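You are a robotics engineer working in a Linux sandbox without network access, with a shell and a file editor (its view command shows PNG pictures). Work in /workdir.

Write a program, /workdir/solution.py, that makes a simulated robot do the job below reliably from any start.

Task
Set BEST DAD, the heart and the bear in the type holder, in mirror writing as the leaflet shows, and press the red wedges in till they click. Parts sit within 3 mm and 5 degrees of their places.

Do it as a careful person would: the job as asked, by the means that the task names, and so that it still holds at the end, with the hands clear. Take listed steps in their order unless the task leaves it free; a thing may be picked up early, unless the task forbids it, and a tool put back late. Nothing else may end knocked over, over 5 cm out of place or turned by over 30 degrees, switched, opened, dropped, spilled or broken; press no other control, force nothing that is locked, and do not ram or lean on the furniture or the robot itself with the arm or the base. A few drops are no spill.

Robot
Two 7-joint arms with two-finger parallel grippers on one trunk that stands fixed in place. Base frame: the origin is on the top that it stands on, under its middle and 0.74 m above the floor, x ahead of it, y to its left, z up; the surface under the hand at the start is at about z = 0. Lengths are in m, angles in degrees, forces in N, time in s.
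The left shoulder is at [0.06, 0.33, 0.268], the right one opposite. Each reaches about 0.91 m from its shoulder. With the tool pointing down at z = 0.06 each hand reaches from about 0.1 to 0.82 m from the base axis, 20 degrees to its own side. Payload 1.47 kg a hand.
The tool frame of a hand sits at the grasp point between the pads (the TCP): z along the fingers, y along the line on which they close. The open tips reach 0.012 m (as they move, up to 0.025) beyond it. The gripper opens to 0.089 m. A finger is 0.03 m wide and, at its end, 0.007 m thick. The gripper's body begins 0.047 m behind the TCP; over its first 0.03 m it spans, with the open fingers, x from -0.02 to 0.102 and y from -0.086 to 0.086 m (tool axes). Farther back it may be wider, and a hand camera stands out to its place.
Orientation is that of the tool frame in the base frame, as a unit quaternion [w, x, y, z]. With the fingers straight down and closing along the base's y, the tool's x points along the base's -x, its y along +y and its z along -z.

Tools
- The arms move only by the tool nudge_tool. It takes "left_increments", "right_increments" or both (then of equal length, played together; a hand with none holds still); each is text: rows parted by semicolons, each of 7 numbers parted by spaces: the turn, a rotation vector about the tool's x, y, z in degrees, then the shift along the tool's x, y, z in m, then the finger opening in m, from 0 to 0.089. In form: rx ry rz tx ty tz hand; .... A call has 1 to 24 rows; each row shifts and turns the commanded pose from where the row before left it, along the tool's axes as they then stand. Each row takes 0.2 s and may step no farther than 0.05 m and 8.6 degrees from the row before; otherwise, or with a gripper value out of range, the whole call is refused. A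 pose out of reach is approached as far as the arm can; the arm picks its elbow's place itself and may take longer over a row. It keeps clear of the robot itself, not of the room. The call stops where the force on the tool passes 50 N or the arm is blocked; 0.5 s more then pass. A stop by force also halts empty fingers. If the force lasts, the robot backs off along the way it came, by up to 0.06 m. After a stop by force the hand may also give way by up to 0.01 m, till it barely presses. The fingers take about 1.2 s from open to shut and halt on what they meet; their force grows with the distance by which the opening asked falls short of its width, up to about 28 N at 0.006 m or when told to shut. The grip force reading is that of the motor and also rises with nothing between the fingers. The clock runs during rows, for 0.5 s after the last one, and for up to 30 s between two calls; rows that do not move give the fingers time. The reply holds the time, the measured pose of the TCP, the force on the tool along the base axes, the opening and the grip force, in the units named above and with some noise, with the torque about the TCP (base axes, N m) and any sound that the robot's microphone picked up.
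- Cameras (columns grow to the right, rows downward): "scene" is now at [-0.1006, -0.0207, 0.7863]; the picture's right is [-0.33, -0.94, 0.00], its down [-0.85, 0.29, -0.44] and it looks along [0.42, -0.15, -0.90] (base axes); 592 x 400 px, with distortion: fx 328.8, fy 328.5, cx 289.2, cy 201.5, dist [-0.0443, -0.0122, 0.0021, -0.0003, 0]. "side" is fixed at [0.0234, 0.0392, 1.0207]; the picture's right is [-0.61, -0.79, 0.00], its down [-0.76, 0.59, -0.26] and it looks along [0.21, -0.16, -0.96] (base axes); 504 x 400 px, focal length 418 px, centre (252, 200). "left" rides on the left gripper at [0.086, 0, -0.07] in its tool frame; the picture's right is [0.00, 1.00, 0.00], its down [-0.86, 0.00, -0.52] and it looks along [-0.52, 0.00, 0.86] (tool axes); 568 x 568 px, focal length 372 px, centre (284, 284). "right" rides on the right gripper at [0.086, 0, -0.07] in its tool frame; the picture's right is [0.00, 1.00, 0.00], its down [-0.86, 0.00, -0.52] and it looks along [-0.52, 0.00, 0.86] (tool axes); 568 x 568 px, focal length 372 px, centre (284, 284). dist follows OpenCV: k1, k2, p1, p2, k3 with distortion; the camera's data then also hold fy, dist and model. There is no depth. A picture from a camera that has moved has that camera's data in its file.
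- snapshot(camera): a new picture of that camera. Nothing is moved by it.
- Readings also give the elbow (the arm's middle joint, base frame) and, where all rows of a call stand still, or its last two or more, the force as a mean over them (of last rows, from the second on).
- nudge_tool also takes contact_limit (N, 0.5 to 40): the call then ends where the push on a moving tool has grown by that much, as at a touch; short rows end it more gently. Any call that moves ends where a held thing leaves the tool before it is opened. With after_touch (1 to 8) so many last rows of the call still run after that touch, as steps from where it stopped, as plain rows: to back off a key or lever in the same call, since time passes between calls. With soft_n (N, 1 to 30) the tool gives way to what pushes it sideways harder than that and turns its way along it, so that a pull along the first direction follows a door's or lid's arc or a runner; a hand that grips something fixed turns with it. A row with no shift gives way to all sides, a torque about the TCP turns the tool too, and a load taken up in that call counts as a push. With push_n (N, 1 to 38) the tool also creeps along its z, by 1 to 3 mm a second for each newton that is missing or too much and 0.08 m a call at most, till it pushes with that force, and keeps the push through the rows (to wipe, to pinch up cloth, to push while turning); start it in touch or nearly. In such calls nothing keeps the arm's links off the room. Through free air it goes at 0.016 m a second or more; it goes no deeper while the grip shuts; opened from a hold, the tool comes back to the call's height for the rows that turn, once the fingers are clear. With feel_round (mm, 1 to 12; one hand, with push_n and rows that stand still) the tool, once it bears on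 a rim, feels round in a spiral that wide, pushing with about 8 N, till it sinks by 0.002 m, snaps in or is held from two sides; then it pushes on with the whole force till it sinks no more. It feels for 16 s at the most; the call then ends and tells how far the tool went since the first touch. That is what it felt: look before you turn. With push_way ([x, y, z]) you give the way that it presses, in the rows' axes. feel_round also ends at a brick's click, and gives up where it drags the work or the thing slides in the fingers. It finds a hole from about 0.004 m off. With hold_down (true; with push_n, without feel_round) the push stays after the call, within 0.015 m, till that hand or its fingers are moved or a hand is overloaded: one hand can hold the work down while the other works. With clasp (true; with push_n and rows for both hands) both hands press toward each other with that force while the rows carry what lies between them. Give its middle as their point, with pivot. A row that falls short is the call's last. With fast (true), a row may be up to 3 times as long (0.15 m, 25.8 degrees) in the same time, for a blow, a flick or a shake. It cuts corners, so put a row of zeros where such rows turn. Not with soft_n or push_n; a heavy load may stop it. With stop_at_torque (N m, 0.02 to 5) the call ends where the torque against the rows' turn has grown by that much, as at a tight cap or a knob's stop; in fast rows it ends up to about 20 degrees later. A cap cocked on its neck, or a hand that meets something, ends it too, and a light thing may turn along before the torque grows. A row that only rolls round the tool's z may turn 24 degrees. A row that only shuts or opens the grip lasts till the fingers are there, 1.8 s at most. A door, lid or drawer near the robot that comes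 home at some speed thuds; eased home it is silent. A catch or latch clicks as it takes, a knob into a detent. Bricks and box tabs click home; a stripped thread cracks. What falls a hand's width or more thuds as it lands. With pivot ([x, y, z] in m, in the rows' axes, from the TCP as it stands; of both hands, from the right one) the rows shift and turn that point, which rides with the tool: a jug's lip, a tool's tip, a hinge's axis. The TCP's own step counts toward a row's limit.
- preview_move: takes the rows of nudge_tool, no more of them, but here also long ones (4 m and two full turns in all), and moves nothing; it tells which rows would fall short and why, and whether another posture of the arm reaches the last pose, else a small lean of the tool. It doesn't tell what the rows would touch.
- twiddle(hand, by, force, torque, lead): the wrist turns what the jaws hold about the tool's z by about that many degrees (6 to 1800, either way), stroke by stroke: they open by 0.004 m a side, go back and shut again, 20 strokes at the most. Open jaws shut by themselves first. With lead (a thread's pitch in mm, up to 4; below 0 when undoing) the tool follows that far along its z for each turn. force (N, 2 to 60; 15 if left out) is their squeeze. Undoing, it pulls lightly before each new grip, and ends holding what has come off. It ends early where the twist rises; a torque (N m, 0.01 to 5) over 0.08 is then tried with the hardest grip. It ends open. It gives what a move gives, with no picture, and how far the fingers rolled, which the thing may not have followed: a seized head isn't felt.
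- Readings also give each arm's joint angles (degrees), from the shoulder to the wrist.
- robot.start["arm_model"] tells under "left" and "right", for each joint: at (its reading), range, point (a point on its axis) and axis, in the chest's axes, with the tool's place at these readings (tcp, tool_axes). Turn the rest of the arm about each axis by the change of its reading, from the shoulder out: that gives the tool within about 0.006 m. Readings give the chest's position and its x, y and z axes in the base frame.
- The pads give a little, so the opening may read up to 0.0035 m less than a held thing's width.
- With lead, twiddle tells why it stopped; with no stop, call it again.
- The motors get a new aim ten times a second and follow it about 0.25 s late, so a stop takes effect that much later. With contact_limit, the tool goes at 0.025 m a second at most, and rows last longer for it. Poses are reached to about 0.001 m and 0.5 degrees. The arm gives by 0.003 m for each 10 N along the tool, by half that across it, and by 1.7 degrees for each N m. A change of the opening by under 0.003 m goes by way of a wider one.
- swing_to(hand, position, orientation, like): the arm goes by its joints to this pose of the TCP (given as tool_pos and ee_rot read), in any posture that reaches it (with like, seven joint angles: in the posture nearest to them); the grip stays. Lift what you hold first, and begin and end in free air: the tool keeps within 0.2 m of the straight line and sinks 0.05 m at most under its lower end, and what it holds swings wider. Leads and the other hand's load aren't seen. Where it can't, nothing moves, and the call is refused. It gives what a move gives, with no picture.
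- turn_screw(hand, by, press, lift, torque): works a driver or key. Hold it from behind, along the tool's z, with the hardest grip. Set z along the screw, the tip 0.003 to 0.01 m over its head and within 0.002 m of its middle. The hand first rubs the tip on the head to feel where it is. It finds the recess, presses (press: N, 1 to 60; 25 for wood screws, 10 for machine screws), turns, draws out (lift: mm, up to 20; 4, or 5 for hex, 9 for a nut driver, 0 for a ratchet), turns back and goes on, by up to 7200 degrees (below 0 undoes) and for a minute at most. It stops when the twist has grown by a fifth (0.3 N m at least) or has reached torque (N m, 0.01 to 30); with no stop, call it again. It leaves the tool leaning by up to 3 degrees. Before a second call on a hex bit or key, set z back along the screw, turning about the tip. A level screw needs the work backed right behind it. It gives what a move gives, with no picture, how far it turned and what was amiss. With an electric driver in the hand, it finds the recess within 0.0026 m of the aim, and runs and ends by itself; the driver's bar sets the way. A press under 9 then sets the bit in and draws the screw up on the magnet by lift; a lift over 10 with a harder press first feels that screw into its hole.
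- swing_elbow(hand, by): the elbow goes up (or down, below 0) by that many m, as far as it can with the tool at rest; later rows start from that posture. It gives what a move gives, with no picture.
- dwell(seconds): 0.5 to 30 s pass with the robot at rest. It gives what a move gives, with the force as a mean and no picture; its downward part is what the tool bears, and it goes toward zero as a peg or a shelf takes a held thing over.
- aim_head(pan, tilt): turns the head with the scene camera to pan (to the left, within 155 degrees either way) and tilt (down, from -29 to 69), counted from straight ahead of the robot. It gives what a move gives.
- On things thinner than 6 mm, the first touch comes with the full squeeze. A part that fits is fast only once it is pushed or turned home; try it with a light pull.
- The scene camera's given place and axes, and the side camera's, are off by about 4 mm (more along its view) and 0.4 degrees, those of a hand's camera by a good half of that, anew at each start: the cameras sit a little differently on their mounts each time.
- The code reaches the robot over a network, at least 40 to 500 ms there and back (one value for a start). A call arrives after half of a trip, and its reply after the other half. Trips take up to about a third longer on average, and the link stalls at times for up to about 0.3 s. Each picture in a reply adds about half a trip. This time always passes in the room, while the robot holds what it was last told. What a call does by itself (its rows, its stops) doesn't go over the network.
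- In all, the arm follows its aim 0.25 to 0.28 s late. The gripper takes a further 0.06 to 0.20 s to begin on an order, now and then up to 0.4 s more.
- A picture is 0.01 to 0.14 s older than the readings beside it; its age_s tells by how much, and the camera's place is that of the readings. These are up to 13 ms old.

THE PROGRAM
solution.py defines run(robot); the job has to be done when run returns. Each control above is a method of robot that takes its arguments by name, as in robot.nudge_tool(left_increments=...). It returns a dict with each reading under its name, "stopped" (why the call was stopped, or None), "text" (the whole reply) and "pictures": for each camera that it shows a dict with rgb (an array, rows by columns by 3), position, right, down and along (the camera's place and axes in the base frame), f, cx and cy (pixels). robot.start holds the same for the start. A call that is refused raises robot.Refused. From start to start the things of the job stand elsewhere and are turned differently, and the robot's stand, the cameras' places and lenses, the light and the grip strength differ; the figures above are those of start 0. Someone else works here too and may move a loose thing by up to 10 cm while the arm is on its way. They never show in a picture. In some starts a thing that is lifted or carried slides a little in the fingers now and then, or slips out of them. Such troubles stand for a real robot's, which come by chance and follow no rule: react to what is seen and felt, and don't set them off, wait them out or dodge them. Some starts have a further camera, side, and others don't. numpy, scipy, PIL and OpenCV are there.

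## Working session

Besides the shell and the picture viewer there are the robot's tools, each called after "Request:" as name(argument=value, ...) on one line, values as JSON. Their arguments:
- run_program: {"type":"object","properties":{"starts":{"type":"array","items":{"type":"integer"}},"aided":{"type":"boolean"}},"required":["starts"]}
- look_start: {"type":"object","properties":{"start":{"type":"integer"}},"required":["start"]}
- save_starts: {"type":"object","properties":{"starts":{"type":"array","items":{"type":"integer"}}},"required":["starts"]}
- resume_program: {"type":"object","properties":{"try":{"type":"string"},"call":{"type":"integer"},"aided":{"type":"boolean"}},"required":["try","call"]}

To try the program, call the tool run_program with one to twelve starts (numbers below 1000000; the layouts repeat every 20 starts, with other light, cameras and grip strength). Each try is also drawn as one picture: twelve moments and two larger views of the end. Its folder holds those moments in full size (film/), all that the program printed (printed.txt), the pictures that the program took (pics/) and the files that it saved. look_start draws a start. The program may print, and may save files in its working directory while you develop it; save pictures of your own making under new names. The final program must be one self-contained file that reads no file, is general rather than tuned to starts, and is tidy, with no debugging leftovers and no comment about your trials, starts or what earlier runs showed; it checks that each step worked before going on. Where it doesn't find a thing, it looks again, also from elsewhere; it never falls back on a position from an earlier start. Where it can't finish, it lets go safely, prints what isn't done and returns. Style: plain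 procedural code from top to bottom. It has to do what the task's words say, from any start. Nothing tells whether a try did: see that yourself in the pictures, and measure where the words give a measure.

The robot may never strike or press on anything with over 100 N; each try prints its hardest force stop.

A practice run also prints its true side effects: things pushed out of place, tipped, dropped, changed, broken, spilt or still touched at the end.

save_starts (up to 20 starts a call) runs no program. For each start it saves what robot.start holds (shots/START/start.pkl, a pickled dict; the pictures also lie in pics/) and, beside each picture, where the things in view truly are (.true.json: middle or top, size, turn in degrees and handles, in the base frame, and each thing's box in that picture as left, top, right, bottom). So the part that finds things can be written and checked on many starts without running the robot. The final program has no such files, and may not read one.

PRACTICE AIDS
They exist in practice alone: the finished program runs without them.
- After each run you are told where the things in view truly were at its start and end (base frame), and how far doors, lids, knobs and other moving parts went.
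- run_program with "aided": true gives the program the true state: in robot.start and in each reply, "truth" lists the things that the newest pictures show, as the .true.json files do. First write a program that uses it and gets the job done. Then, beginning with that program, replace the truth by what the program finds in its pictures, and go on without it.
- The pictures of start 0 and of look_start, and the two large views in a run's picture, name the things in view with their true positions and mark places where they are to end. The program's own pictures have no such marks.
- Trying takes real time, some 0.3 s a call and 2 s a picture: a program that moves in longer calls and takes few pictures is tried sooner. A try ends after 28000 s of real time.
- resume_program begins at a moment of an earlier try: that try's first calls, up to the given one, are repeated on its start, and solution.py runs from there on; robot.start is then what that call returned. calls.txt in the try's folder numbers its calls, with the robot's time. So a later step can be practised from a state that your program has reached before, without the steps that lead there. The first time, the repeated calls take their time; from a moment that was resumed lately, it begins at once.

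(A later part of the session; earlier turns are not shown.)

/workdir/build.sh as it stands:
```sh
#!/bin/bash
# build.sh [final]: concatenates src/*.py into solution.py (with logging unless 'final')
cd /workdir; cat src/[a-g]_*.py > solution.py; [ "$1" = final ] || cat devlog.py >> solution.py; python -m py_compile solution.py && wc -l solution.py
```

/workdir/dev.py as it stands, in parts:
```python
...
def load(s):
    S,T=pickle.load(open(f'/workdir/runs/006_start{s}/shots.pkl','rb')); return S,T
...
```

```bash
cd /workdir && cat src/e_move.py src/f_plan.py
```

```text
# ---------------------------------------------------------------- moving a hand

TRAVEL_HEIGHT = 0.047
PARKING_JOINTS = [-24, -35, 0, 133, 0, 81, -114]


def command(job, name, **arguments):
    job["reply"] = getattr(job["robot"], name)(**arguments)
    job["clicks"] += any(word in str(job["reply"].get("heard")) for word in ("snap", "click"))
    return job["reply"]


def measured_pose(job, hand):
    w, x, y, z = job["reply"][hand["side"] + "_ee_rot"]
    return make_pose(job["reply"][hand["side"] + "_tool_pos"], Rotation.from_quat([x, y, z, w]).as_matrix())


def between(start, end, pace):
    """Poses after start up to end, at most pace and 8 degrees apart, with shorter steps at both ends."""
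    angles, shift = tool_angles(start), end[:3, 3] - start[:3, 3]
    change = wrapped(tool_angles(end) - angles)
    count = int(np.ceil(max(np.linalg.norm(shift) / pace, np.abs(change).sum() / 8) - 1e-3))
    steps = np.array([0.4] + [1.0] * count + [0.4]) if count else np.ones(1)
    return [tool_pose(start[:3, 3] + share * shift, *(angles + share * change)) for share in steps.cumsum() / steps.sum()]


def increments(hand, poses):
    rows = []
    for before, after in zip(poses, poses[1:]):
        step = inverse(before) @ after
        rows.append([*Rotation.from_matrix(step[:3, :3]).as_rotvec(degrees=True), *step[:3, 3], hand["width"]])
    return {hand["side"] + "_increments": "; ".join(" ".join(f"{value:.6f}" for value in row) for row in rows)}


def move(job, hand, poses, pace=0.045, rest=0, **options):
    """Move through the poses and stay for rest rows; tells whether nothing stopped the hand."""
    steps = [hand["aim"]]
    for pose in poses:
        steps += between(steps[-1], pose, pace)
    steps += steps[-1:] * rest
    hand["parked"] = False
    for first in range(0, len(steps) - 1, 24):
        reply = command(job, "nudge_tool", **increments(hand, steps[first:first + 25]), **options)
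        if reply["stopped"] or "out of reach" in reply["text"] or "push_n" in options:
            hand["aim"] = measured_pose(job, hand)
            return False
    hand["aim"] = steps[-1]
    return True


def settle_at(job, hand, pose, tolerance):
    """Go to a nearby pose and correct until the readings bear it out."""
    for _ in range(4):
        if not move(job, hand, [pose], pace=0.02, rest=2):
            return False
        distance, angle = difference(measured_pose(job, hand), pose)
        if distance < tolerance and angle < 0.6:
            break
        hand["aim"] = measured_pose(job, hand)
    return True


def set_opening(job, hand, width):
    hand["width"] = width
    move(job, hand, [], rest=2)


def outer_points(width, load):
    points = hand_points(width, 0.013)
    if load is None:
        return points
    half = SIZES[load["kind"]] / 2
    return np.vstack([points, transform(load["pose"], box_points(-half, half, 0.03))])


def raised(pose, points):
    """The pose lifted, if need be, till the points pass over everything that lies on the table."""
    return shifted(pose, [0, 0, max(TRAVEL_HEIGHT - transform(pose, points)[:, 2].min(), 0)])


def posture_fits(hand, pose):
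    """The wrist must be within reach, and its last joint can't turn the camera towards the elbow."""
    wrist = transform(pose, [0, 0, -0.247])
    elbow = np.append(0.7 * hand["shoulder"] + 0.3 * wrist[:2], 0.53)
    x, y, _ = (elbow - wrist) @ pose[:3, :3]
    return 0.19 < np.linalg.norm(wrist[:2] - hand["shoulder"]) < 0.72 and abs(np.degrees(np.arctan2(y, x))) > 25


def routes(job, hand, start, end, points):
    """Free ways between two poses, as lists of poses: straight if possible, else turning at a place on the way."""
    first, last = raised(start, points), raised(end, points)
    angles = tool_angles(first)
    short = wrapped(tool_angles(last) - angles)
    grid = [np.array([x, y]) for x in (0.2, 0.27, 0.34, 0.41) for y in np.arange(-0.35, 0.36, 0.1)]
    stops = sorted(grid + [first[:2, 3], last[:2, 3]],
                   key=lambda stop: np.linalg.norm(stop - first[:2, 3]) + np.linalg.norm(stop - last[:2, 3]))
    margin = min(0.015, *(room_clearance(job, transform(pose, points)) - 0.001 for pose in (first, last)))
    for stop in [None] + stops[:20]:
        begin, finish = (pose[:3, 3] if stop is None else np.append(stop, pose[2, 3]) for pose in (first, last))
        for change in (short, short - [np.copysign(360, short[0]), 0, 0]):
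            shares = np.linspace(0, 1, int(np.abs(change).max() / 120) + 2)
            way = [first] + [raised(tool_pose(begin + share * (finish - begin), *(angles + share * change)), points)
                             for share in shares] + [last]
            way = [pose for pose, before in zip(way, [start] + way) if not np.allclose(pose, before, atol=1e-5)]
            steps = (pose for before, after in zip([start] + way, way) for pose in between(before, after, 0.03))
            if all(posture_fits(hand, pose) and room_clearance(job, transform(pose, points)) > margin for pose in steps):
                yield way


def reachable(job, hand, poses):
    return "every row is in reach" in job["robot"].preview_move(**increments(hand, [hand["aim"]] + poses))["text"]


def find_route(job, hand, end, width, load, before=()):
    """A way to above the end pose that the arm can follow, and on down to it, after going through the poses before."""
    start = before[-1] if before else hand["aim"]
    for way in islice(routes(job, hand, start, end, outer_points(width, load)), 3):
        if reachable(job, hand, [*before, *way, end]):
            return way
    return None


def travel(job, hand, end, width):
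    """Go to the pose, or to above it where it is low, with this finger opening."""
    way = find_route(job, hand, end, width, hand["load"])
    if way is None:
        return False
    hand["width"] = width
    return move(job, hand, way, rest=3)


def lift(job, hand):
    return move(job, hand, [raised(hand["aim"], outer_points(hand["width"], hand["load"]))], pace=0.02)


def parking_pose(hand, height):
    sign = SIDES[hand["side"]]
    return tool_pose([0.33, 0.45 * sign, height], 90 * sign)


def unwind(job, hand):
    """Rise above everything and swing to the parking place, with the elbow up and the wrist in mid-range."""
    move(job, hand, [shifted(hand["aim"], [0, 0, max(0.36 - hand["aim"][2, 3], 0)])], rest=1)
    if hand["aim"][2, 3] < 0.3:
        raise RuntimeError(f"the {hand['side']} arm can't rise")
    pose = parking_pose(hand, 0.36)
    x, y, z, w = Rotation.from_matrix(pose[:3, :3]).as_quat().tolist()
    command(job, "swing_to", hand=hand["side"], position=pose[:3, 3].tolist(), orientation=[w, x, y, z], like=PARKING_JOINTS)
    command(job, "dwell", seconds=0.5)
    hand["aim"] = measured_pose(job, hand)
    if difference(hand["aim"], pose)[0] > 0.03:
        raise RuntimeError(f"the {hand['side']} arm is blocked")
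    hand["parked"] = True


def park(job, hand):
    if not hand["parked"]:
        arrived = travel(job, hand, parking_pose(hand, 0.33), WIDE_OPEN)
        if not arrived or job["reply"][hand["side"] + "_elbow"][2] < 0.45:
            unwind(job, hand)
    hand["parked"] = True


def take_turn(job, hand):
    """Only one hand works at a time; the other one waits at its side."""
    for other in job["hands"].values():
        if other is not hand:
            park(job, other)


def look(job, hand):
    """A picture from the hand's camera, taken once the arm is still."""
    for _ in range(3):
        before = measured_pose(job, hand)
        reply = command(job, "snapshot", camera=hand["side"])
        if difference(before, measured_pose(job, hand))[0] < 0.0004:
            break
        command(job, "dwell", seconds=0.5)
    hand["aim"] = measured_pose(job, hand)
    view = make_view(reply["pictures"][hand["side"]], hand["mount"], reply[hand["side"] + "_width"])
    return {**view, "side": hand["side"]}


# ---------------------------------------------------------------- the places in the holder

POCKETS = [(-0.001, 0.085, 0.021, ["B", "E", "S", "T", "wedge"]),
           (-0.014, 0.085, -0.021, ["D", "A", "D", "heart", "wedge"]),
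           (-0.066, -0.0249, 0.0, ["bear"]),
           (-0.0845, -0.065, 0.0, ["wedge"])]


def list_seats():
    """Mirror writing runs from the right end of a row to the left; the wedges come last."""
    seats = []
    for left, right, ahead, kinds in POCKETS:
        for kind in kinds:
            width, _, height = SIZES[kind]
            right -= width + 0.0001
            seats.append({"kind": kind, "pose": make_pose([right + width / 2, ahead, height / 2 - SLOT_DEPTH]),
                          "gap": min((right - left) / 2, 0.003), "filled": False, "clicked": False})
    return sorted(seats, key=lambda seat: seat["kind"] == "wedge")


def seated_parts(job):
    return [{"kind": seat["kind"], "pose": job["holder"] @ seat["pose"]} for seat in job["seats"] if seat["filled"]]


# ---------------------------------------------------------------- choosing grips

SQUARE_TURNS = Rotation.create_group("O").as_matrix().round()
FINGER_SETBACK = 0.0025


def obstacles(job, part):
    """Boxes round everything on the table but this part."""
    parts = [other for other in job["parts"] if other is not part] + seated_parts(job)
    foot = levelled(job["holder"], BOARD_SIZE[2])
    return [(job["board"], BOARD_SIZE), (foot, HOLDER_SIZE * [1, 1, 2]), (foot, HOLDER_SIZE + [0.016, 0.016, 0.0])] + [
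        (other["pose"], SIZES[other["kind"]] + [0, 0, 2 * RELIEF]) for other in parts]


def clearance(job, tool, width, part):
    """How far the hand stays from everything but the part; the leaflet and the columns count 4 mm nearer."""
    points = transform(tool, hand_points(round(width, 3)))
    low = points[points[:, 2] < max(points[:, 2].min() + 0.001, 0.046)]
    middle = low.mean(0)
    extent = np.linalg.norm(low - middle, axis=1).max() + 0.01
    gaps = [box_distance(low, pose, size) for pose, size in obstacles(job, part)
            if np.linalg.norm(pose[:3, 3] - middle) < extent + np.linalg.norm(size) / 2]
    return min(room_clearance(job, points) - 0.004, low[:, 2].min(), *gaps)


def finger_ends(half, upright, turns):
    """Where the finger tips may end on a box with these half sizes, as (aside, height, pitch, pitch after, merit).

    Without turns they come from above, also set off to one side or leaning; with turns they cut across one edge so far
    that they stay clear of the table both before and after a quarter turn.
    """
    def tip_line(pitch):
        return FINGER_HALF_WIDTH * np.cos(np.radians(pitch)), FINGER_HALF_WIDTH * abs(np.sin(np.radians(pitch)))

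    if turns is not None:
        return [(np.sign(pitch) * (0.003 + tip_line(pitch)[0] - half[0]), 0.003 + tip_line(pitch)[1] - half[2],
                 pitch, pitch - 90 * np.sign(pitch), 0.0) for pitch in turns]
    deep = 0.013 - half[2] if upright else half[2] - 0.009
    flush = FINGER_HALF_WIDTH + FINGER_SETBACK - min(half[0], 0.012)
    return [(aside, height, 0, 0, deep - height - 0.1 * abs(aside)) for height in (deep, half[2] - 0.0055)
            for aside in (0, flush, -flush, flush + 0.004, -flush - 0.004)] + [
        (-np.sign(pitch) * tip_line(pitch)[0], deep + tip_line(pitch)[1], pitch, pitch, merit)
        for pitch, merit in ((28, -0.006), (-28, -0.008))]


def grips(job, hand, part, turning):
    """Free grips on the part, best first; if turning, such that a quarter turn brings its face up."""
    found = []
    for axes in sorted(SQUARE_TURNS, key=lambda axes: -part["pose"][2, :3] @ axes[:, 2])[:4]:
        half = SIZES[part["kind"]] @ np.abs(axes) / 2
        turns = [pitch for pitch in (60, -30) if axes[2, 0] == np.sign(pitch) or axes[2, 2] < 0] if turning else None
        for aside, height, pitch, pitch_after, merit in finger_ends(half, face_up(part), turns):
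            tips = part["pose"] @ make_pose([0, 0, 0], axes) @ tool_pose([aside, 0, height], 0, pitch)
            tool = nudged(tips, [0, 0, -tip_reach(2 * half[1]), 0, 0, 0])
            load = {"kind": part["kind"], "pose": inverse(tool) @ part["pose"], "span": 2 * half[1]}
            merit -= abs(wrapped(tool_angles(tool)[0] - tool_angles(hand["aim"])[0])) * 5e-6
            if not posture_fits(hand, tool) or clearance(job, tool, load["span"], part) < 0.0015:
                continue
            for play in (0.006, 0.0035):
                width = load["span"] + 2 * play
                room = clearance(job, tool, width, part)
                if room > 0.0015:
                    found.append({"tool": tool, "width": width, "load": load, "pitch_after": pitch_after,
                                  "merit": merit + min(room, 0.005) + 0.5 * play})
                if room > 0.004:
                    break
    return sorted(found, key=lambda grip: -grip["merit"])


def entry_pose(job, seat, load, depth=0.0):
    """The tool pose that holds the load in its seat, at the seat's gap from the right-hand neighbour."""
    return nudged(job["holder"] @ seat["pose"], [-seat["gap"], 0, -depth, 0, 0, 0]) @ inverse(load["pose"])


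def seat_clearance(job, seat, load, part):
    tool = job["holder"] @ seat["pose"] @ inverse(load["pose"])
    return min(clearance(job, tool, width, part) for width in (load["span"], load["span"] + 0.007))


def setting_grips(job, hand, part, seat):
    """Grips with which the part can go straight into its seat, the fingers lying along the row."""
    for grip in grips(job, hand, part, False):
        for spin in (0, 180) if part["kind"] == "wedge" else (0,):
            load = {**grip["load"], "pose": grip["load"]["pose"] @ make_pose([0, 0, 0], turn("z", spin))}
            if (abs(load["pose"][1, 1]) > 0.9 and posture_fits(hand, entry_pose(job, seat, load))
                    and seat_clearance(job, seat, load, part) > 0.0005):
                yield {**grip, "load": load}


def free_spots(job, hand, part):
    """Level places in easy reach where the part would have most room round it."""
    radius = np.linalg.norm(SIZES[part["kind"]][:2]) / 2
    spots = []
    for right in np.arange(-0.33, 0.331, 0.022):
        for ahead in np.arange(-0.2, 0.11, 0.022):
            beyond = (np.abs([right, ahead]) - BOARD_SIZE[:2] / 2).max()
            spot = np.append(transform(job["board"], [right, ahead, 0])[:2], BOARD_SIZE[2] * (beyond < 0))
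            room = min(room_clearance(job, spot[None]) - 0.03,
                       *(box_distance(spot, pose, size) for pose, size in obstacles(job, part)[1:]))
            if not -radius - 0.006 < beyond < radius + 0.02 and room > radius + 0.008:
                stretch = abs(np.linalg.norm(spot[:2] - hand["shoulder"]) - 0.42)
                cost = 0.05 * np.linalg.norm(spot - part["pose"][:3, 3]) + 0.5 * max(stretch - 0.1, 0) + 0.1 * abs(right)
                spots.append((cost - min(room, 0.07), spot))
    chosen = []
    for _, spot in sorted(spots, key=lambda entry: entry[0]):
        if all(np.linalg.norm(spot - other) > 0.04 for other in chosen):
            chosen.append(spot)
    return chosen[:6]


def landings(job, hand, part, grip):
    """Tool poses that put the gripped part down flat on a free spot."""
    for spot in free_spots(job, hand, part):
        for change in sorted(range(-150, 181, 30), key=abs):
            tool = tool_pose(spot, tool_angles(grip["tool"])[0] + change, grip["pitch_after"])
            lying = tool @ grip["load"]["pose"]
            tool = shifted(tool, spot - lying[:3, 3] + [0, 0, half_height(part["kind"], lying[:3, :3])])
            if posture_fits(hand, tool) and clearance(job, tool, grip["width"], part) > 0.0025:
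                yield tool


def feasible(job, hand, grip, end):
    """Whether the arm can go to the grip and carry the part on to the end pose."""
    way = find_route(job, hand, grip["tool"], grip["width"], None)
    return way is not None and find_route(job, hand, end, grip["load"]["span"], grip["load"], way + [grip["tool"]]) is not None


def would_serve(job, hand, part, pose, seat):
    """Whether the next step could be done with the part lying at this pose."""
    moved = {**part, "pose": pose}
    then = {**job, "parts": [moved if other is part else other for other in job["parts"]]}
    return any(setting_grips(then, hand, moved, seat) if face_up(moved) else grips(then, hand, moved, True))


def plan_shift(job, hand, part, turning, seat=None):
    """A grip and a landing that turn the part over by a quarter, or else just bring it to a better place."""
    within_reach = (grip for grip in grips(job, hand, part, turning)[:10] if find_route(job, hand, grip["tool"], grip["width"], None) is not None)
    for grip in islice(within_reach, 3):
        useful = (tool for tool in islice(landings(job, hand, part, grip), 30)
                  if seat is None or would_serve(job, hand, part, tool @ grip["load"]["pose"], seat))
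        for tool in islice(useful, 6):
            if feasible(job, hand, grip, tool):
                return grip, tool
    return None
```

```bash
cd /workdir && cat src/g_job.py devlog.py
```

```text
# ---------------------------------------------------------------- looking round

def survey_views(job, ahead):
    """Pictures of the whole table from both hands, high above it."""
    views = []
    for hand in sorted(job["hands"].values(), key=lambda hand: hand["parked"]):
        take_turn(job, hand)
        sign = SIDES[hand["side"]]
        for aside in sorted((0.4, 0.22, 0.04), reverse=hand["parked"]):
            if travel(job, hand, tool_pose([ahead, aside * sign, 0.3], 90 * sign, 14), WIDE_OPEN):
                views.append(look(job, hand))
    return views


def viewpoint(place, yaw, pitch, distance):
    return nudged(tool_pose(place, yaw, pitch), [0, 0, -distance, 0, 0, 0])


def holder_views(job, hand):
    take_turn(job, hand)
    views = []
    for yaw, pitch, distance in ((90, 0, 0.1), (180, 20, 0.13), (180, -10, 0.07), (270, 0, 0.1)):
        pose = viewpoint(job["holder"][:3, 3], yaw * SIDES[hand["side"]], pitch, distance)
        if travel(job, hand, pose, WIDE_OPEN):
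            views.append(look(job, hand))
    return views


def calibrate(job, hand):
    """Work out how the hand's camera sits on its mount from pictures of the holder taken from several sides."""
    for _ in range(3):
        views = holder_views(job, hand)
        holder, mount = fit_pose(views, HOLDER_MODEL, job["holder"], HOLDER_SLACK, mount_slack=MOUNT_SLACK, reaches=LONG_REACHES)
        if len(views) >= 3 and match_score(views, HOLDER_MODEL, holder)[1] > 0.6:
            hand["mount"], job["holder"] = mount, levelled(holder, HOLDER_TOP)
            return views
        park(job, hand)
    raise RuntimeError(f"the {hand['side']} camera doesn't show the holder clearly")


def get_bearings(job):
    for ahead in (0.29, 0.36, 0.43):
        views = survey_views(job, ahead)
        if views and find_furnishings(job, views):
            break
        job["leaflet"] = None
    else:
        raise RuntimeError("the type holder can't be found")
    close_views = [view for hand in sorted(job["hands"].values(), key=lambda hand: hand["parked"]) for view in calibrate(job, hand)]
    for view in views:
        view["camera"] = nudged(view["told"], job["hands"][view["side"]]["mount"])
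    find_furnishings(job, views)
    find_parts(job, views + close_views)


def look_again(job):
    job["surveys"] += 1
    views = survey_views(job, 0.29 + 0.04 * (job["surveys"] % 3))
    find_parts(job, views)


def forget(job, part):
    job["parts"] = [other for other in job["parts"] if other is not part]


def inspect(job, hand, part, yaw):
    """Read the part from close by, from more sides till the reading is clear; tells whether the hand got there."""
    views, yaws, reading = [], [], part
    while len(views) < 4:
        face = reading["pose"][:3, 2]

        def awkward(option):
            towards = -np.array([np.cos(np.radians(option[0])), np.sin(np.radians(option[0])), 0])
            novelty = min([90] + [abs(wrapped(option[0] - seen)) for seen in yaws])
            return 0.2 * abs(wrapped(option[0] - yaw)) - novelty - 60 * towards @ face + option[3]

        styles = [(0 if face_up(reading) else -15, 0.065, 0), (15, 0.08, 50), (15, 0.14, 120)]
        for option in sorted([(yaw + step, *style) for step in range(0, 360, 30) for style in styles], key=awkward):
            pose = viewpoint(reading["pose"][:3, 3], *option[:3])
            if posture_fits(hand, pose) and clearance(job, pose, WIDE_OPEN, None) > 0.004 and travel(job, hand, pose, WIDE_OPEN):
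                break
        else:
            break
        yaw = option[0]
        yaws.append(yaw)
        others = [other for other in job["parts"] if other is not part and other["share"] > 0.5] + seated_parts(job)
        views.append(without(look(job, hand), others))
        place = reading["pose"][:3, 3]
        reading = read_part(job, views, place, 0.009, 0.001, 24)
        if reading is None or reading["share"] < 0.5:
            wider = read_part(job, views, place, 0.024, 0.002, 24)
            reading = max(filter(None, [reading, wider]), key=lambda entry: entry["score"], default=None)
        if reading is None or reading["share"] < 0.4:
            forget(job, part)
            return True
        part.update(reading, inspected=True)
        if reading["lead"] > 12 and (face_up(reading) or len(views) > 1):
            break
    return bool(views)


# ---------------------------------------------------------------- handling a part

def holding(job, hand):
    return abs(job["reply"][hand["side"] + "_width"] - hand["load"]["span"] + 0.001) < 0.0045


def let_go(job, hand, width):
    set_opening(job, hand, width)
    hand["load"] = None
    lift(job, hand)


def pick(job, hand, part, grip):
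    if not travel(job, hand, grip["tool"], grip["width"]):
        return False
    set_opening(job, hand, grip["width"])
    if not move(job, hand, [grip["tool"]], pace=0.005, rest=1, contact_limit=4):
        lift(job, hand)
        return False
    hand["load"] = grip["load"]
    set_opening(job, hand, 0.0)
    if holding(job, hand) and lift(job, hand) and holding(job, hand):
        forget(job, part)
        return True
    let_go(job, hand, grip["width"])
    return False


def put_down(job, hand, tool):
    """Carry the load to above the tool pose, lower it till it touches and let go; gives the part as it then lies."""
    load = hand["load"]
    if not (travel(job, hand, tool, 0.0) and holding(job, hand)):
        return None
    if move(job, hand, [shifted(tool, [0, 0, 0.006])], pace=0.005, contact_limit=4):
        move(job, hand, [shifted(tool, [0, 0, -0.005])], pace=0.0015, contact_limit=3)
    part = {"kind": load["kind"], "pose": hand["aim"] @ load["pose"], "share": 0.0, "score": 0.0, "lead": 0.0, "inspected": False}
    let_go(job, hand, load["span"] + 0.01)
    job["parts"].append(part)
    return part


def empty_hand(job, hand):
    """Put whatever the hand still holds down on a free spot; tells whether it is known where the load went."""
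    load = hand["load"]
    lift(job, hand)
    part = {"kind": load["kind"], "pose": hand["aim"] @ load["pose"]}
    grip = {"tool": hand["aim"], "load": load, "width": load["span"] + 0.01, "pitch_after": tool_angles(hand["aim"])[1]}
    for tool in landings(job, hand, part, grip):
        if not holding(job, hand):
            break
        if put_down(job, hand, tool):
            return True
    if holding(job, hand):
        move(job, hand, [shifted(hand["aim"], [0, 0, -TRAVEL_HEIGHT - 0.005])], pace=0.002, contact_limit=3)
    let_go(job, hand, load["span"] + 0.01)
    return False


def measure_hold(job, hand):
    """From one picture, find both how the part sits in the fingers and where the holder is."""
    view, load = look(job, hand), hand["load"]
    model, tool = FINE_MODELS[load["kind"]], hand["aim"]
    expected = tool @ load["pose"]
    slid = np.array([make_pose(expected[:3, 3] + [0, 0, drop], Rotation.from_rotvec(tool[:3, 1] * swing).as_matrix() @ expected[:3, :3])
                     for drop in np.arange(-0.008, 0.0041, 0.002) for swing in np.radians(np.arange(-30, 31, 5))])
    (scores, poses), = slide_models([view], [(COARSE_MODELS[load["kind"]], slid)], expected[:3, 3], 0.008, 0.001)
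    fits = [fit_pose([view], model, pose, [0.002, 0.001, 0.002, 0.01, 0.06, 0.01], tool[:3, :3])[0]
            for pose in [expected, *poses[np.argsort(-scores)[:5]]]]
    scores = [match_score([view], model, pose) for pose in fits]
    best = int(np.argmax([score * (1.0 if index else 1.05) for index, (score, _) in enumerate(scores)]))
    view = without(view, seated_parts(job) + [{"kind": load["kind"], "pose": fits[best]}])
    holder, _ = fit_pose([view], HOLDER_MODEL, job["holder"], [0.002, 0.002, 0.0005, 0.001, 0.001, 0.015], reaches=LONG_REACHES[3:])
    if scores[best][1] < 0.42 or match_score([view], HOLDER_MODEL, holder)[1] < 0.5:
        return False
    job["holder"], hand["load"] = holder, {**load, "pose": inverse(tool) @ fits[best]}
    return True


def height_in_seat(job, hand, seat):
    return (measured_pose(job, hand) @ hand["load"]["pose"])[2, 3] - (job["holder"] @ seat["pose"])[2, 3]


def lower_into_seat(job, hand, seat):
    """Bring the load down to the floor of its slot; where it meets the rim, measure again, and at last feel for the slot."""
    for attempt in range(4):
        if not (travel(job, hand, entry_pose(job, seat, hand["load"]), 0.0) and holding(job, hand) and measure_hold(job, hand)):
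            return False
        if seat_clearance(job, seat, hand["load"], None) < -0.0005:
            return False
        entry = entry_pose(job, seat, hand["load"])
        settle_at(job, hand, raised(entry, outer_points(0.0, hand["load"])), 0.0006)
        if move(job, hand, [entry_pose(job, seat, hand["load"], -SLOT_DEPTH - 0.002)], pace=0.004, contact_limit=4):
            settle_at(job, hand, hand["aim"], 0.0003)
            move(job, hand, [entry_pose(job, seat, hand["load"], 0.003)], pace=0.0015, contact_limit=4)
        if attempt >= 2 and 0.003 < height_in_seat(job, hand, seat) < SLOT_DEPTH + 0.003 and holding(job, hand):
            move(job, hand, [], rest=3, push_n=8, feel_round=2)
        if not holding(job, hand):
            return False
        if height_in_seat(job, hand, seat) < 0.003:
            return True
        lift(job, hand)
    return False


def press_wedge(job, hand, seat):
    """Press on the wedge with the shut finger tips, turned across the row, till it clicks."""
    clicks = job["clicks"]
    top = transform(job["holder"] @ seat["pose"], [-0.002, 0, SIZES["wedge"][2] / 2])
    for yaw in (90, -90):
        tool = viewpoint(top, heading(job["holder"]) + yaw, 0, tip_reach(0.0))
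        if job["clicks"] == clicks and travel(job, hand, tool, 0.0):
            set_opening(job, hand, 0.0)
            move(job, hand, [shifted(tool, [0, 0, -0.003])], pace=0.002, contact_limit=4)
            move(job, hand, [], rest=10, push_n=25)
            lift(job, hand)
    return job["clicks"] > clicks


def sits_in_seat(job, views, seat):
    """Whether the views show the right part, the right way round, down in its seat."""
    kind, model = seat["kind"], face_only(FINE_MODELS[seat["kind"]])
    goal = nudged(job["holder"] @ seat["pose"], [-0.0005, 0, 0, 0, 0, 0])
    pose, _ = fit_pose(views, model, goal, [0.001, 0.001, 0.001, 0.02, 0.02, 0.02], reaches=LONG_REACHES[4:])
    distance, angle = difference(pose, goal)
    return distance < 0.0025 and angle < 4 and match_score(views, model, pose)[1] > (0.35 if kind == "wedge" else 0.45)


def check_seats(job, hand, seats):
    """Look at the seats, from a second side where there is doubt; gives those whose part isn't in place."""
    yaw = tool_angles(hand["aim"])[0]
    for side in (yaw, 180, yaw + 180):
        middle = np.mean([(job["holder"] @ seat["pose"])[:3, 3] for seat in seats], 0)
        if travel(job, hand, viewpoint(middle, side, 15, 0.08 if len(seats) == 1 else 0.12), WIDE_OPEN):
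            view = look(job, hand)
            holder, _ = fit_pose([without(view, seated_parts(job))], HOLDER_MODEL, job["holder"],
                                 [0.002, 0.002, 0.0005, 0.001, 0.001, 0.015], reaches=LONG_REACHES[3:])
            seats = [seat for seat in seats if not sits_in_seat({"holder": holder}, [view], seat)]
        if not seats:
            break
    return seats


def set_in(job, hand, seat):
    """Set the held part into its seat and push it up against its neighbour; tells whether all went as foreseen."""
    clicks = job["clicks"]
    if not lower_into_seat(job, hand, seat):
        return empty_hand(job, hand)
    if seat["kind"] != "wedge":
        move(job, hand, [shifted(hand["aim"], [0, 0, 0.001])], pace=0.002)
        move(job, hand, [shifted(hand["aim"], job["holder"][:3, 0] * (seat["gap"] + 0.002))], pace=0.001, contact_limit=3)
    let_go(job, hand, hand["load"]["span"] + 0.007)
    seat["filled"] = True
    if seat["kind"] == "wedge":
        seat["clicked"] = job["clicks"] > clicks or press_wedge(job, hand, seat)
    seat["filled"] = not check_seats(job, hand, [seat])
    return seat["filled"]


# ---------------------------------------------------------------- the job

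def likeliest_part(job, kind):
    """The loose part most likely to be of this kind: one that is read as such, else one that can't be read yet."""
    def doubt(part):
        return (part["kind"] != kind) * (3 if not face_up(part) else 4 + part["lead"] / 100) + (not face_up(part)) - part["share"]

    options = [part for part in job["parts"] if (part["kind"] == "wedge") == (kind == "wedge")
               and (part["kind"] == kind or not face_up(part) or not part["inspected"] and part["lead"] < 25)]
    return min(options, key=doubt, default=None)


def hands_for(job, part):
    """The hands in the order of how well the part lies for them; the one at work is kept if it will do."""
    def cost(hand):
        return abs(np.linalg.norm(part["pose"][:2, 3] - hand["shoulder"]) - 0.42) + 0.06 * hand["parked"]

    return sorted(job["hands"].values(), key=cost)


def shift_part(job, hand, part, plan):
    grip, tool = plan
    return pick(job, hand, part, grip) and (put_down(job, hand, tool) is not None or empty_hand(job, hand))


def advance(job, hand, part, seat):
    """Take the part one step on: into its seat, onto its foot or to a better place.

    Gives True if that went as foreseen, False if something has to be looked for, and None if this hand can't do it.
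    """
    take_turn(job, hand)
    guess = next(setting_grips(job, hand, part, seat), None) if face_up(part) and part["kind"] == seat["kind"] else None
    if not inspect(job, hand, part, tool_angles(guess["tool"] if guess else hand["aim"])[0]):
        return None
    if not any(other is part for other in job["parts"]):
        return False
    if face_up(part) and part["kind"] != seat["kind"]:
        return True
    if face_up(part):
        for grip in islice(setting_grips(job, hand, part, seat), 8):
            if feasible(job, hand, grip, entry_pose(job, seat, grip["load"])):
                return pick(job, hand, part, grip) and set_in(job, hand, seat)
    central = abs(transform(inverse(job["board"]), part["pose"][:3, 3])[0]) < 0.3
    plan = not face_up(part) and central and plan_shift(job, hand, part, True) or plan_shift(job, hand, part, False, seat)
    return shift_part(job, hand, part, plan) if plan else None


def make_room(job, part):
    """Take away the nearest neighbour that can be gripped."""
    distance = {id(other): difference(other["pose"], part["pose"])[0] for other in job["parts"]}
    for other in sorted(job["parts"], key=lambda other: distance[id(other)]):
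        if other is not part and distance[id(other)] < 0.08:
            hand = hands_for(job, other)[0]
            take_turn(job, hand)
            if inspect(job, hand, other, tool_angles(hand["aim"])[0]) and any(known is other for known in job["parts"]):
                plan = plan_shift(job, hand, other, False)
                if plan:
                    return shift_part(job, hand, other, plan)
    return False


def fill_seat(job, seat):
    surveys = job["surveys"]
    for _ in range(20):
        part, went_well = likeliest_part(job, seat["kind"]), False
        if part is not None:
            steps = (advance(job, hand, part, seat) for hand in hands_for(job, part))
            went_well = next((result for result in steps if result is not None), None)
            went_well = make_room(job, part) if went_well is None else went_well
        if seat["filled"] or not went_well and job["surveys"] - surveys == 5:
            return
        if not went_well:
            look_again(job)


def fill_and_check(job, seats):
    for _ in range(2):
        for seat in seats:
            if not seat["filled"]:
                fill_seat(job, seat)
            if not seat["filled"]:
                raise RuntimeError(f"the {seat['kind']} couldn't be set")
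        hand = min(job["hands"].values(), key=lambda hand: hand["parked"])
        missing = check_seats(job, hand, [seat for seat in job["seats"] if seat["filled"]])
        if not missing:
            return
        for seat in missing:
            seat["filled"] = False
        look_again(job)
    raise RuntimeError("a part doesn't stay in its place")


def run(robot):
    job = {"robot": robot, "reply": robot.start, "clicks": 0, "surveys": 0, "leaflet": None, "parts": [],
           "seats": list_seats(), "hands": {}}
    for side, sign in SIDES.items():
        hand = {"side": side, "shoulder": np.array([0.06, 0.33 * sign]), "mount": np.zeros(6), "width": WIDE_OPEN,
                "load": None, "parked": False}
        job["hands"][side] = {**hand, "aim": measured_pose(job, hand)}
    try:
        for hand in job["hands"].values():
            unwind(job, hand)
        get_bearings(job)
        fill_and_check(job, [seat for seat in job["seats"] if seat["kind"] != "wedge"])
        fill_and_check(job, job["seats"])
    except (RuntimeError, robot.Refused) as trouble:
        print("Stopped:", trouble)
    try:
        for hand in job["hands"].values():
            if hand["load"]:
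                empty_hand(job, hand)
            park(job, hand)
    except (RuntimeError, robot.Refused) as trouble:
        print("The hands aren't parked:", trouble)
    undone = [seat["kind"] + (" not clicked" if seat["filled"] else " not set") for seat in job["seats"]
              if not seat["filled"] or seat["kind"] == "wedge" and not seat["clicked"]]
    print("Not done: " + ", ".join(undone) if undone else "All parts are set and the three wedges have clicked.")


# ================= development logging (not part of the final program)
import pickle as _pk, time as _tm, traceback as _tb
_J = {}
_LOG = open("log.txt", "w")
def _log(*a):
    j = _J.get("job")
    print("%6.1f" % (j["reply"]["time"] if j else 0), *a, file=_LOG, flush=True)
def _rest(p):
    z = p[2, :3]; k = np.abs(z).argmax()
    return ("+" if z[k] > 0 else "-") + "xyz"[k] + "%d" % np.degrees(np.arccos(min(1, abs(z[k]))))
def _part(p):
    if not isinstance(p, dict): return str(p)
    return "%s %s (%.4f %.4f %.4f) yaw %.1f sc %.0f sh %.2f lead %.0f" % (p["kind"], _rest(p["pose"]), *p["pose"][:3, 3], heading(p["pose"]), p.get("score", 0), p.get("share", 0), p.get("lead", 0))
def _tool(p):
    return "(%.4f %.4f %.4f | %.0f %.0f %.0f)" % (*p[:3, 3], *tool_angles(p))
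def _wrap(name, after=None, before=None):
    f = globals()[name]
    def g(*a, **k):
        if before: before(*a, **k)
        t = _tm.process_time(); r = f(*a, **k); _J["cpu_" + name] = _J.get("cpu_" + name, 0) + _tm.process_time() - t
        if after: after(r, *a, **k)
        return r
    globals()[name] = g
def _cmd(r, job, name, **k):
    _J["job"] = job; _J["n"] = _J.get("n", 0) + 1
    if name == "snapshot":
        _J["pic"] = _J.get("pic", 0) + 1
        _pk.dump(({x: y for x, y in job.items() if x not in ("robot", "reply")}, k["camera"], r["pictures"][k["camera"]], {x: y for x, y in r.items() if x != "pictures"}), open("s%03d.pkl" % _J["pic"], "wb"))
    side = k.get("hand") or k.get("camera") or ("left" if "left_increments" in k else "right")
    if r.get("heard") or r["stopped"] and "contact_limit" not in k or "out of reach" in r["text"] or "push_n" in k:
        _log("   !", name, side, "heard", r.get("heard"), "| stopped", (r["stopped"] or "")[:150], "| w", r[side + "_width"], "F", r[side + "_force"], r["text"][:260].replace("\n", " / ") if "out of reach" in r["text"] or "push_n" in k else "")
    if r[side + "_elbow"][2] < 0.42 or abs(r[side + "_joint angles"][6]) > 168: _log("   posture", side, r[side + "_joint angles"], r[side + "_elbow"])
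def _mv(r, job, hand, poses, **k):
    if "contact_limit" in k:
        s = hand["side"]; e = (measured_pose(job, hand)[:3, 3] - poses[-1][:3, 3]) * 1000
        _log("     guard", "free" if r else "STOP", "off", np.round(e, 1), "F", job["reply"][s + "_force"], "w", job["reply"][s + "_width"], "" if r or "push" in job["reply"]["stopped"] or "touch" in job["reply"]["stopped"] else job["reply"]["stopped"][:90])
def _hold(r, job, hand):
    d = inverse(_J["load0"]) @ hand["load"]["pose"]; h = inverse(_J["h0"]) @ job["holder"]
    _log("   hold", r, "pic", _J["pic"], "part moved", np.round(d[:3, 3] * 1000, 1), np.round(Rotation.from_matrix(d[:3, :3]).as_rotvec(degrees=True), 1), "holder", np.round(h[:3, 3] * 1000, 1), "%.2f" % heading(h), "shares", np.round([max(_J["ms"][-7:-1]), _J["ms"][-1]], 2))
def _reach(r, job, hand, poses):
    _J["prev"] = _J.get("prev", 0) + 1
    if not r: _log("     unreachable", hand["side"], _tool(poses[-1]), job["robot"].preview_move(**increments(hand, [hand["aim"]] + poses))["text"][:170].split("(", 1)[-1], "of", len(poses))
_J["ms"] = []
_wrap("command", _cmd); _wrap("move", _mv); _wrap("reachable", _reach)
_wrap("match_score", lambda r, *a: _J.update(ms=_J["ms"][-20:] + [r[1]]))
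_wrap("measure_hold", _hold, lambda job, hand: _J.update(load0=hand["load"]["pose"], h0=job["holder"]))
_wrap("read_part", lambda r, job, views, place, reach, *a: _log("   read pic", _J["pic"], len(views), _part(r)) if a[1] > 12 else None)
_wrap("find_parts", lambda r, job, v: [_log("  found", _part(p)) for p in job["parts"]])
_wrap("find_furnishings", lambda r, job, v: _log("furnishings", r, len(v), "share %.2f" % _J["ms"][-1], *["%s %s %.1f" % (k, np.round(job[k][:2, 3], 4), heading(job[k])) for k in ("board", "holder", "leaflet")]))
_wrap("calibrate", lambda r, job, hand: _log("calibrated", hand["side"], len(r), np.round(hand["mount"] * 1000, 1), "share %.2f" % _J["ms"][-1], np.round(job["holder"][:2, 3], 4)))
_wrap("fill_seat", lambda r, job, seat: _log("seat", seat["kind"], "filled", seat["filled"], "clicked", seat["clicked"]))
_wrap("advance", lambda r, *a: _log(" advance ->", r) if r is not True else None, lambda job, hand, part, seat: _log(" advance", seat["kind"], hand["side"], _part(part)))
_wrap("pick", lambda r, job, hand, part, grip: _log("  pick", r, _tool(grip["tool"]), "open %.3f" % grip["width"], "w", job["reply"][hand["side"] + "_width"], "in hand", np.round(grip["load"]["pose"][:3, 3] * 1000, 1)))
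_wrap("put_down", lambda r, job, hand, tool: _log("  put_down", _tool(tool), _part(r)))
_wrap("lower_into_seat", lambda r, job, hand, seat: _log("  lowered", r, "height %.1f" % (1000 * height_in_seat(job, hand, seat))))
_wrap("sits_in_seat", lambda r, job, v, seat: _log("     sits", seat["kind"], r, "pic", _J["pic"], "%.2f" % _J["ms"][-1]) if not r or _J["ms"][-1] < 0.5 else None)
_wrap("travel", lambda r, job, hand, end, w: None if r else _log("     no travel", hand["side"], _tool(hand["aim"]), _tool(end)))
for _n in ("look_again", "empty_hand", "make_room", "press_wedge", "unwind"):
    _wrap(_n, None, lambda *a, _n=_n: _log("#", _n))
for _n in ("plan_shift", "grips", "find_route"): _wrap(_n)
_run = run
def run(robot):
    try: _run(robot)
    except Exception: _log(_tb.format_exc()); print(_tb.format_exc()[-600:])
    _log("end calls", _J.get("n"), "previews", _J.get("prev"), "pics", _J.get("pic"), "cpu %.0f" % _tm.process_time(), {k[4:]: round(v) for k, v in _J.items() if k[:4] == "cpu_" and v > 3})
```

```bash
cd /workdir && sed -i 's/"" if r or "push" in job\["reply"\]\["stopped"\] or "touch" in job\["reply"\]\["stopped"\] else job\["reply"\]\["stopped"\]\[:90\]/"" if r or "as much as was asked" in (job["reply"]["stopped"] or "") else (job["reply"]["stopped"] or "reach")[:90]/' devlog.py && ./build.sh && cat dev.py && cat /tmp/t4.py
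```

```text
1418 solution.py
import pickle,json,glob,time,sys
exec(''.join(open(f).read() for f in sorted(glob.glob('/workdir/src/[a-g]_*.py'))))
np.set_printoptions(precision=2,suppress=True,linewidth=180)
KN=['B','E','S','T','D','A','D','heart','bear','wedge','wedge','wedge']
def load(s):
    S,T=pickle.load(open(f'/workdir/runs/006_start{s}/shots.pkl','rb')); return S,T
HS=np.array([.005,.005,.001,.003,.003,.03]); MS=np.array([.003,.003,.005,.005,.005,.005])
def calib(S,T,side,sel=None):
    H=[t for t in T if t['name']=='type holder'][0]['centre']
    V=[make_view(p,np.zeros(6),w) for tag,sd,p,w in S if tag=='holder' and sd==side]
    if sel: V=[V[i] for i in sel]
    pose,m=fit_pose(V,HOLDER_MODEL,make_pose([H[0],H[1],0.0247],turn('z',-90)),HS,mount_slack=MS,reaches=(.005,.004,.003,.002,.001,.0007,.0005,.0005))
    return pose,m,V,H
def draw(view,model,pose,half=0.03,size=260,col=(0,255,0)):
    c=project(view,pose[:3,3]); r=half*view['f']/np.linalg.norm(pose[:3,3]-view['camera'][:3,3]); k=size/2/r
    M=np.array([[k,0,size/2-k*c[0]],[0,k,size/2-k*c[1]]]); im=cv2.warpAffine(view['rgb'][...,::-1].copy(),M,(size,size),flags=cv2.INTER_CUBIC)
    if model is not None:
        _,px,n,w=seen_edges(view,model,pose)
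        for p in px[w>0.05]: cv2.circle(im,tuple(np.round((k*p+M[:,2])*16).astype(int)),12,col,-1,cv2.LINE_AA,4)
    return im
def sheet(ims,n,name):
    ims=list(ims)
    while len(ims)%n: ims.append(ims[0]*0)
    cv2.imwrite('/workdir/v/'+name,np.vstack([np.hstack(ims[i:i+n]) for i in range(0,len(ims),n)]))
def mkjob(T):
    H=[t for t in T if t['name']=='type holder'][0]['centre']
    return dict(holder=make_pose([H[0],H[1],0.0247],turn('z',-90)),board=make_pose([H[0],H[1],0.0045],turn('z',-90)))
def restname(p):
    z=p[2,:3]; k=np.abs(z).argmax(); return ('+' if z[k]>0 else '-')+'xyz'[k]+'%2d'%np.degrees(np.arccos(min(1,abs(z[k]))))
exec(open('/workdir/dev.py').read())
class R:
    def preview_move(s,**k): return {'text':'every row is in reach'}
def truth(s):
    best=[]
    for f in glob.glob(f'/workdir/shots/{s}/pics/*.true.json'):
        d=json.load(open(f)); d=d['things'] if isinstance(d,dict) else d
        d=[t for t in d if 'size' in t]
        for t in d:
            if not any(t['name']==b['name'] and t['centre']==b['centre'] for b in best): best.append(t)
    return best
def kindof(t):
    if 'wedge' in t['name']: return 'wedge'
    if 'heart' in t['name']: return 'heart'
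    return [k for k in SIZES if abs(SIZES[k][0]-t['size'][0])<.0004][0]
for s in map(int,sys.argv[1:]):
    T=truth(s); job=mkjob(T); lf=[t for t in T if t['name']=='type leaflet'][0]
    job.update(robot=R(),leaflet=make_pose([*lf['centre'][:2],0],turn('z',lf['yaw']))@make_pose([0,-0.0965,0]),seats=list_seats(),parts=[])
    job['hands']={k:dict(side=k,shoulder=np.array([.06,.33*g]),width=.089,load=None,parked=False,aim=tool_pose([.3,.1*g,.1],90*g)) for k,g in SIDES.items()}
    for t in T:
        if t['name'][:4] in('type','sett'): continue
        k=kindof(t); rest=np.eye(3)
        if t['tilt']>80: rest=turn('x',90) if abs(t['foot_top_z'][1]-t['foot_top_z'][0]-.022)<.0006 else turn('y',90)
        job['parts'].append(dict(kind=k,pose=make_pose(t['centre'],turn('z',t['yaw'])@rest),share=.7,lead=30,inspected=False))
    out=[];t0=time.time()
    for seat in job['seats']:
        cand=[p for p in job['parts'] if p['kind']==seat['kind']]
        if not cand: out.append(seat['kind']+':none'); seat['filled']=True; continue
        part=cand[0]; txt=''
        for step in range(5):
            done=None
            for hi,hand in enumerate(hands_for(job,part)):
                if face_up(part):
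                    for _,g in zip(range(8),setting_grips(job,hand,part,seat)):
                        if feasible(job,hand,g,entry_pose(job,seat,g['load'])): done='set'; break
                if not done:
                    central = abs(transform(inverse(job["board"]), part["pose"][:3, 3])[0]) < 0.3
                    plan=not face_up(part) and central and plan_shift(job,hand,part,True); done='turn'
                    if not plan: plan=plan_shift(job,hand,part,False,seat); done='shift'
                    if plan: part['pose']=plan[1]@plan[0]['load']['pose']
                    else: done=None
                if done: break
            txt+=('' if done=='set' and not hi else '/'+str(done)+('2' if hi else ''))
            if done in('set',None): break
        if txt: out.append(seat['kind']+txt+('@%s'%np.round(part['pose'][:2,3],2) if 'None' in txt or '2' in txt else ''))
        if len(sys.argv)==2: print(seat['kind'],txt,time.time()-t0)
        forget(job,part); seat['filled']=True
    print(s,out,'%.1fs'%(time.time()-t0))
```

Request:
run_program(starts=[34,24])

```text
start 34: the program crashed; ended at 15 s after 9 calls; force stops 0; side effects: none; picture: runs/007_start34/film.png
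truly, at the start (base frame, m): wood type letter middle [0.326, -0.181, 0.02], turned -104.0 degrees; wood type letter middle [0.383, 0.291, 0.011], turned 137.0 degrees; wood type letter middle [0.159, -0.016, 0.011], turned -73.0 degrees; wood type letter middle [0.147, 0.193, 0.011], turned 174.0 degrees; wood type letter middle [0.435, 0.291, 0.011], turned 134.0 degrees; wood type letter middle [0.251, 0.012, 0.02], turned -166.0 degrees; wood type letter middle [0.437, -0.305, 0.011], turned -176.0 degrees; heart block middle [0.158, 0.026, 0.011], turned 15.0 degrees; bear block middle [0.414, 0.011, 0.02], turned 116.0 degrees; locking wedge middle [0.186, 0.271, 0.01], turned -180.0 degrees; locking wedge middle [0.41, -0.22, 0.019], turned -156.0 degrees; locking wedge middle [0.306, 0.226, 0.019], turned 52.0 degrees; type holder middle [0.32, 0.0, 0.017], turned -90.0 degrees; setting board middle [0.32, 0.0, 0.008], turned -90.0 degrees; type leaflet middle [0.596, -0.018, 0.133], turned -93.0 degrees
truly, at the end (base frame, m): wood type letter middle [0.326, -0.181, 0.02], turned -104.0 degrees; wood type letter middle [0.383, 0.291, 0.011], turned 137.0 degrees; wood type letter middle [0.159, -0.016, 0.011], turned -73.0 degrees; wood type letter middle [0.147, 0.193, 0.011], turned 174.0 degrees; wood type letter middle [0.435, 0.291, 0.011], turned 134.0 degrees; wood type letter middle [0.251, 0.012, 0.02], turned -166.0 degrees; wood type letter middle [0.437, -0.305, 0.011], turned -176.0 degrees; heart block middle [0.158, 0.026, 0.011], turned 15.0 degrees; bear block middle [0.414, 0.011, 0.02], turned 116.0 degrees; locking wedge middle [0.186, 0.271, 0.01], turned -180.0 degrees; locking wedge middle [0.41, -0.22, 0.019], turned -156.0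 degrees; locking wedge middle [0.306, 0.226, 0.019], turned 52.0 degrees; blue t-shirt middle [0.417, -0.529, 0.032], its own corners (two of the hem, then the upper outer ends) [[0.496, -0.525, 0.001], [0.424, -0.533, 0.001], [0.368, -0.431, 0.001], [0.472, -0.606, 0.001]], the middle of its top edge [0.333, -0.507, 0.005], 21% lying open; guest towel middle [0.447, 0.549, 0.023], its own corners [[0.572, 0.578, 0.001], [0.459, 0.59, 0.004], [0.301, 0.606, 0.003], [0.434, 0.506, 0.017]], 18% lying open
Traceback (most recent call last):
  File "solution.py", line 1416, in run
    try: _run(robot)
         ~~~~^^^^^^^
  File "solution.py", line 1337, in run
    get_bearings(job)
    ~~~~~~~~~~~~^^^^^
  File "solution.py", line 1018, in get_bearings
    views = survey_views(job, ahead)
  File "solution.py", line 986, in survey_views
    views.append(look(job, hand))
                 ~~~~^^^^^^^^^^^
  File "solution.py", line 797, in look
    reply = command(job, "snapshot", camera=hand["side"])
  File "solution.py", line 1374, in g
    if after: after(r, *a, **k)
              ~~~~~^^^^^^^^^^^^
  File "solution.py", line 1385, in _cmd
    if r[side + "_elbow"][2] < 0.42 or abs(r[side + "_joint angles"][6]) > 168: _log("   posture", side, r[side + "_joint angles"], r[side + "_elbow"])
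       ~^^^^^^^^^^^^^^^^^
KeyError: 'left_elbow'

During handling of the above exception, another exception occurred:

Traceback (most recent call last):
  File "solution.py", line 1417, in run
    except Exception: _log(_tb.format_exc()); print(_tb.format_exc()[-600:])
                      ~~~~^^^^^^^^^^^^^^^^^^
  File "solution.py", line 1360, in _log
    print("%6.1f" % (j["reply"]["time"] if j else 0), *a, file=_LOG, flush=True)
                     ~~~~~~~~~~^^^^^^^^
KeyError: 'time'

start 24: the program ran to its end; ended at 16 s after 8 calls; force stops 1, the hardest at 50 N; side effects: none; picture: runs/007_start24/film.png
truly, at the start (base frame, m): wood type letter middle [0.113, -0.124, 0.011], turned -28.0 degrees; wood type letter middle [0.217, 0.092, 0.02], turned -128.0 degrees; wood type letter middle [0.376, -0.255, 0.011], turned 99.0 degrees; wood type letter middle [0.164, -0.087, 0.011], turned 45.0 degrees; wood type letter middle [0.269, 0.217, 0.02], turned -41.0 degrees; wood type letter middle [0.167, 0.166, 0.011], turned 122.0 degrees; wood type letter middle [0.043, -0.176, 0.011], turned 102.0 degrees; heart block middle [0.235, -0.304, 0.011], turned 30.0 degrees; bear block middle [0.16, -0.024, 0.011], turned 23.0 degrees; locking wedge middle [0.159, 0.108, 0.01], turned 10.0 degrees; locking wedge middle [0.253, -0.183, 0.019], turned -176.0 degrees; locking wedge middle [0.22, -0.048, 0.019], turned -39.0 degrees; type leaflet middle [0.558, 0.02, 0.133], turned -94.0 degrees; type holder middle [0.32, 0.0, 0.017], turned -90.0 degrees; setting board middle [0.32, 0.0, 0.008], turned -90.0 degrees; blue t-shirt middle [0.417, -0.529, 0.032], its own corners (two of the hem, then the upper outer ends) [[0.496, -0.525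, 0.001], [0.424, -0.533, 0.001], [0.368, -0.431, 0.001], [0.472, -0.606, 0.001]], the middle of its top edge [0.333, -0.507, 0.005], 21% lying open
truly, at the end (base frame, m): wood type letter middle [0.113, -0.124, 0.011], turned -28.0 degrees; wood type letter middle [0.217, 0.092, 0.02], turned -128.0 degrees; wood type letter middle [0.376, -0.255, 0.011], turned 99.0 degrees; wood type letter middle [0.164, -0.087, 0.011], turned 45.0 degrees; wood type letter middle [0.269, 0.217, 0.02], turned -41.0 degrees; wood type letter middle [0.167, 0.166, 0.011], turned 122.0 degrees; wood type letter middle [0.043, -0.176, 0.011], turned 102.0 degrees; heart block middle [0.235, -0.304, 0.011], turned 30.0 degrees; bear block middle [0.16, -0.024, 0.011], turned 23.0 degrees; locking wedge middle [0.159, 0.108, 0.01], turned 10.0 degrees; locking wedge middle [0.253, -0.183, 0.019], turned -176.0 degrees; locking wedge middle [0.22, -0.048, 0.019], turned -39.0 degrees; guest towel middle [0.447, 0.549, 0.023], its own corners [[0.572, 0.578, 0.001], [0.459, 0.59, 0.004], [0.301, 0.606, 0.003], [0.434, 0.506, 0.017]], 18% lying open; blue t-shirt middle [0.417, -0.529, 0.032], its own corners (two of the hem, then the upper outer ends) [[0.496, -0.525, 0.001], [0.424, -0.533, 0.001], [0.368, -0.431, 0.001], [0.472, -0.606, 0.001]], the middle of its top edge [0.333, -0.507, 0.005], 21% lying open
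Stopped: the left arm is blocked
Not done: B not set, E not set, S not set, T not set, D not set, A not set, D not set, heart not set, bear not set, wedge not set, wedge not set, wedge not set
```

```bash
cd /workdir && cat runs/007_start24/log.txt; cat runs/007_start24/calls.txt | cut -c1-400; echo; cat runs/007_start34/calls.txt | cut -c1-300; python - <<'E'
import pickle,glob
for f in glob.glob('/workdir/runs/007_start34/s001.pkl'):
    j,s,p,r=pickle.load(open(f,'rb')); print(r); print({k:v for k,v in p.items() if k!='rgb'})
E
```

```text
   0.0 # unwind
   2.6    ! swing_to left heard None | stopped stopped (left hand): the force on the tool passed its limit at 50 N (the readings are from after the stop); the commanded pose is now the measured one | w 0.0889 F [0.1, 0.9, -0.2] 
   7.6      no travel right (0.3863 -0.3748 0.3421 | 0 0 -0) (0.3300 -0.4500 0.3300 | -90 0 -0)
   7.6 # unwind
  16.0 end calls 7 previews 1 pics None cpu 0 {}
1 1.6 s nudge_tool
2 2.6 s swing_to
3 3.7 s dwell
4 3.8 s preview_move
5 7.6 s nudge_tool
6 9.0 s nudge_tool
7 14.9 s swing_to
8 16.0 s dwell

1 1.6 s nudge_tool
2 4.3 s swing_to
3 5.7 s dwell
4 7.6 s nudge_tool
5 10.2 s swing_to
6 11.6 s dwell
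7 12.0 s preview_move
8 14.3 s nudge_tool
9 14.6 s snapshot
{'stopped': None, 'text': 'taken', 'taken': ''}
{'position': array([0.291 , 0.3335, 0.3898]), 'right': array([-1.    ,  0.0011, -0.003 ]), 'down': array([1.000e-04, 9.542e-01, 2.989e-01]), 'along': array([ 0.0033,  0.2989, -0.9542]), 'f': 372.4, 'cx': 284.0, 'cy': 284.0, 'age_s': 0.039}
```

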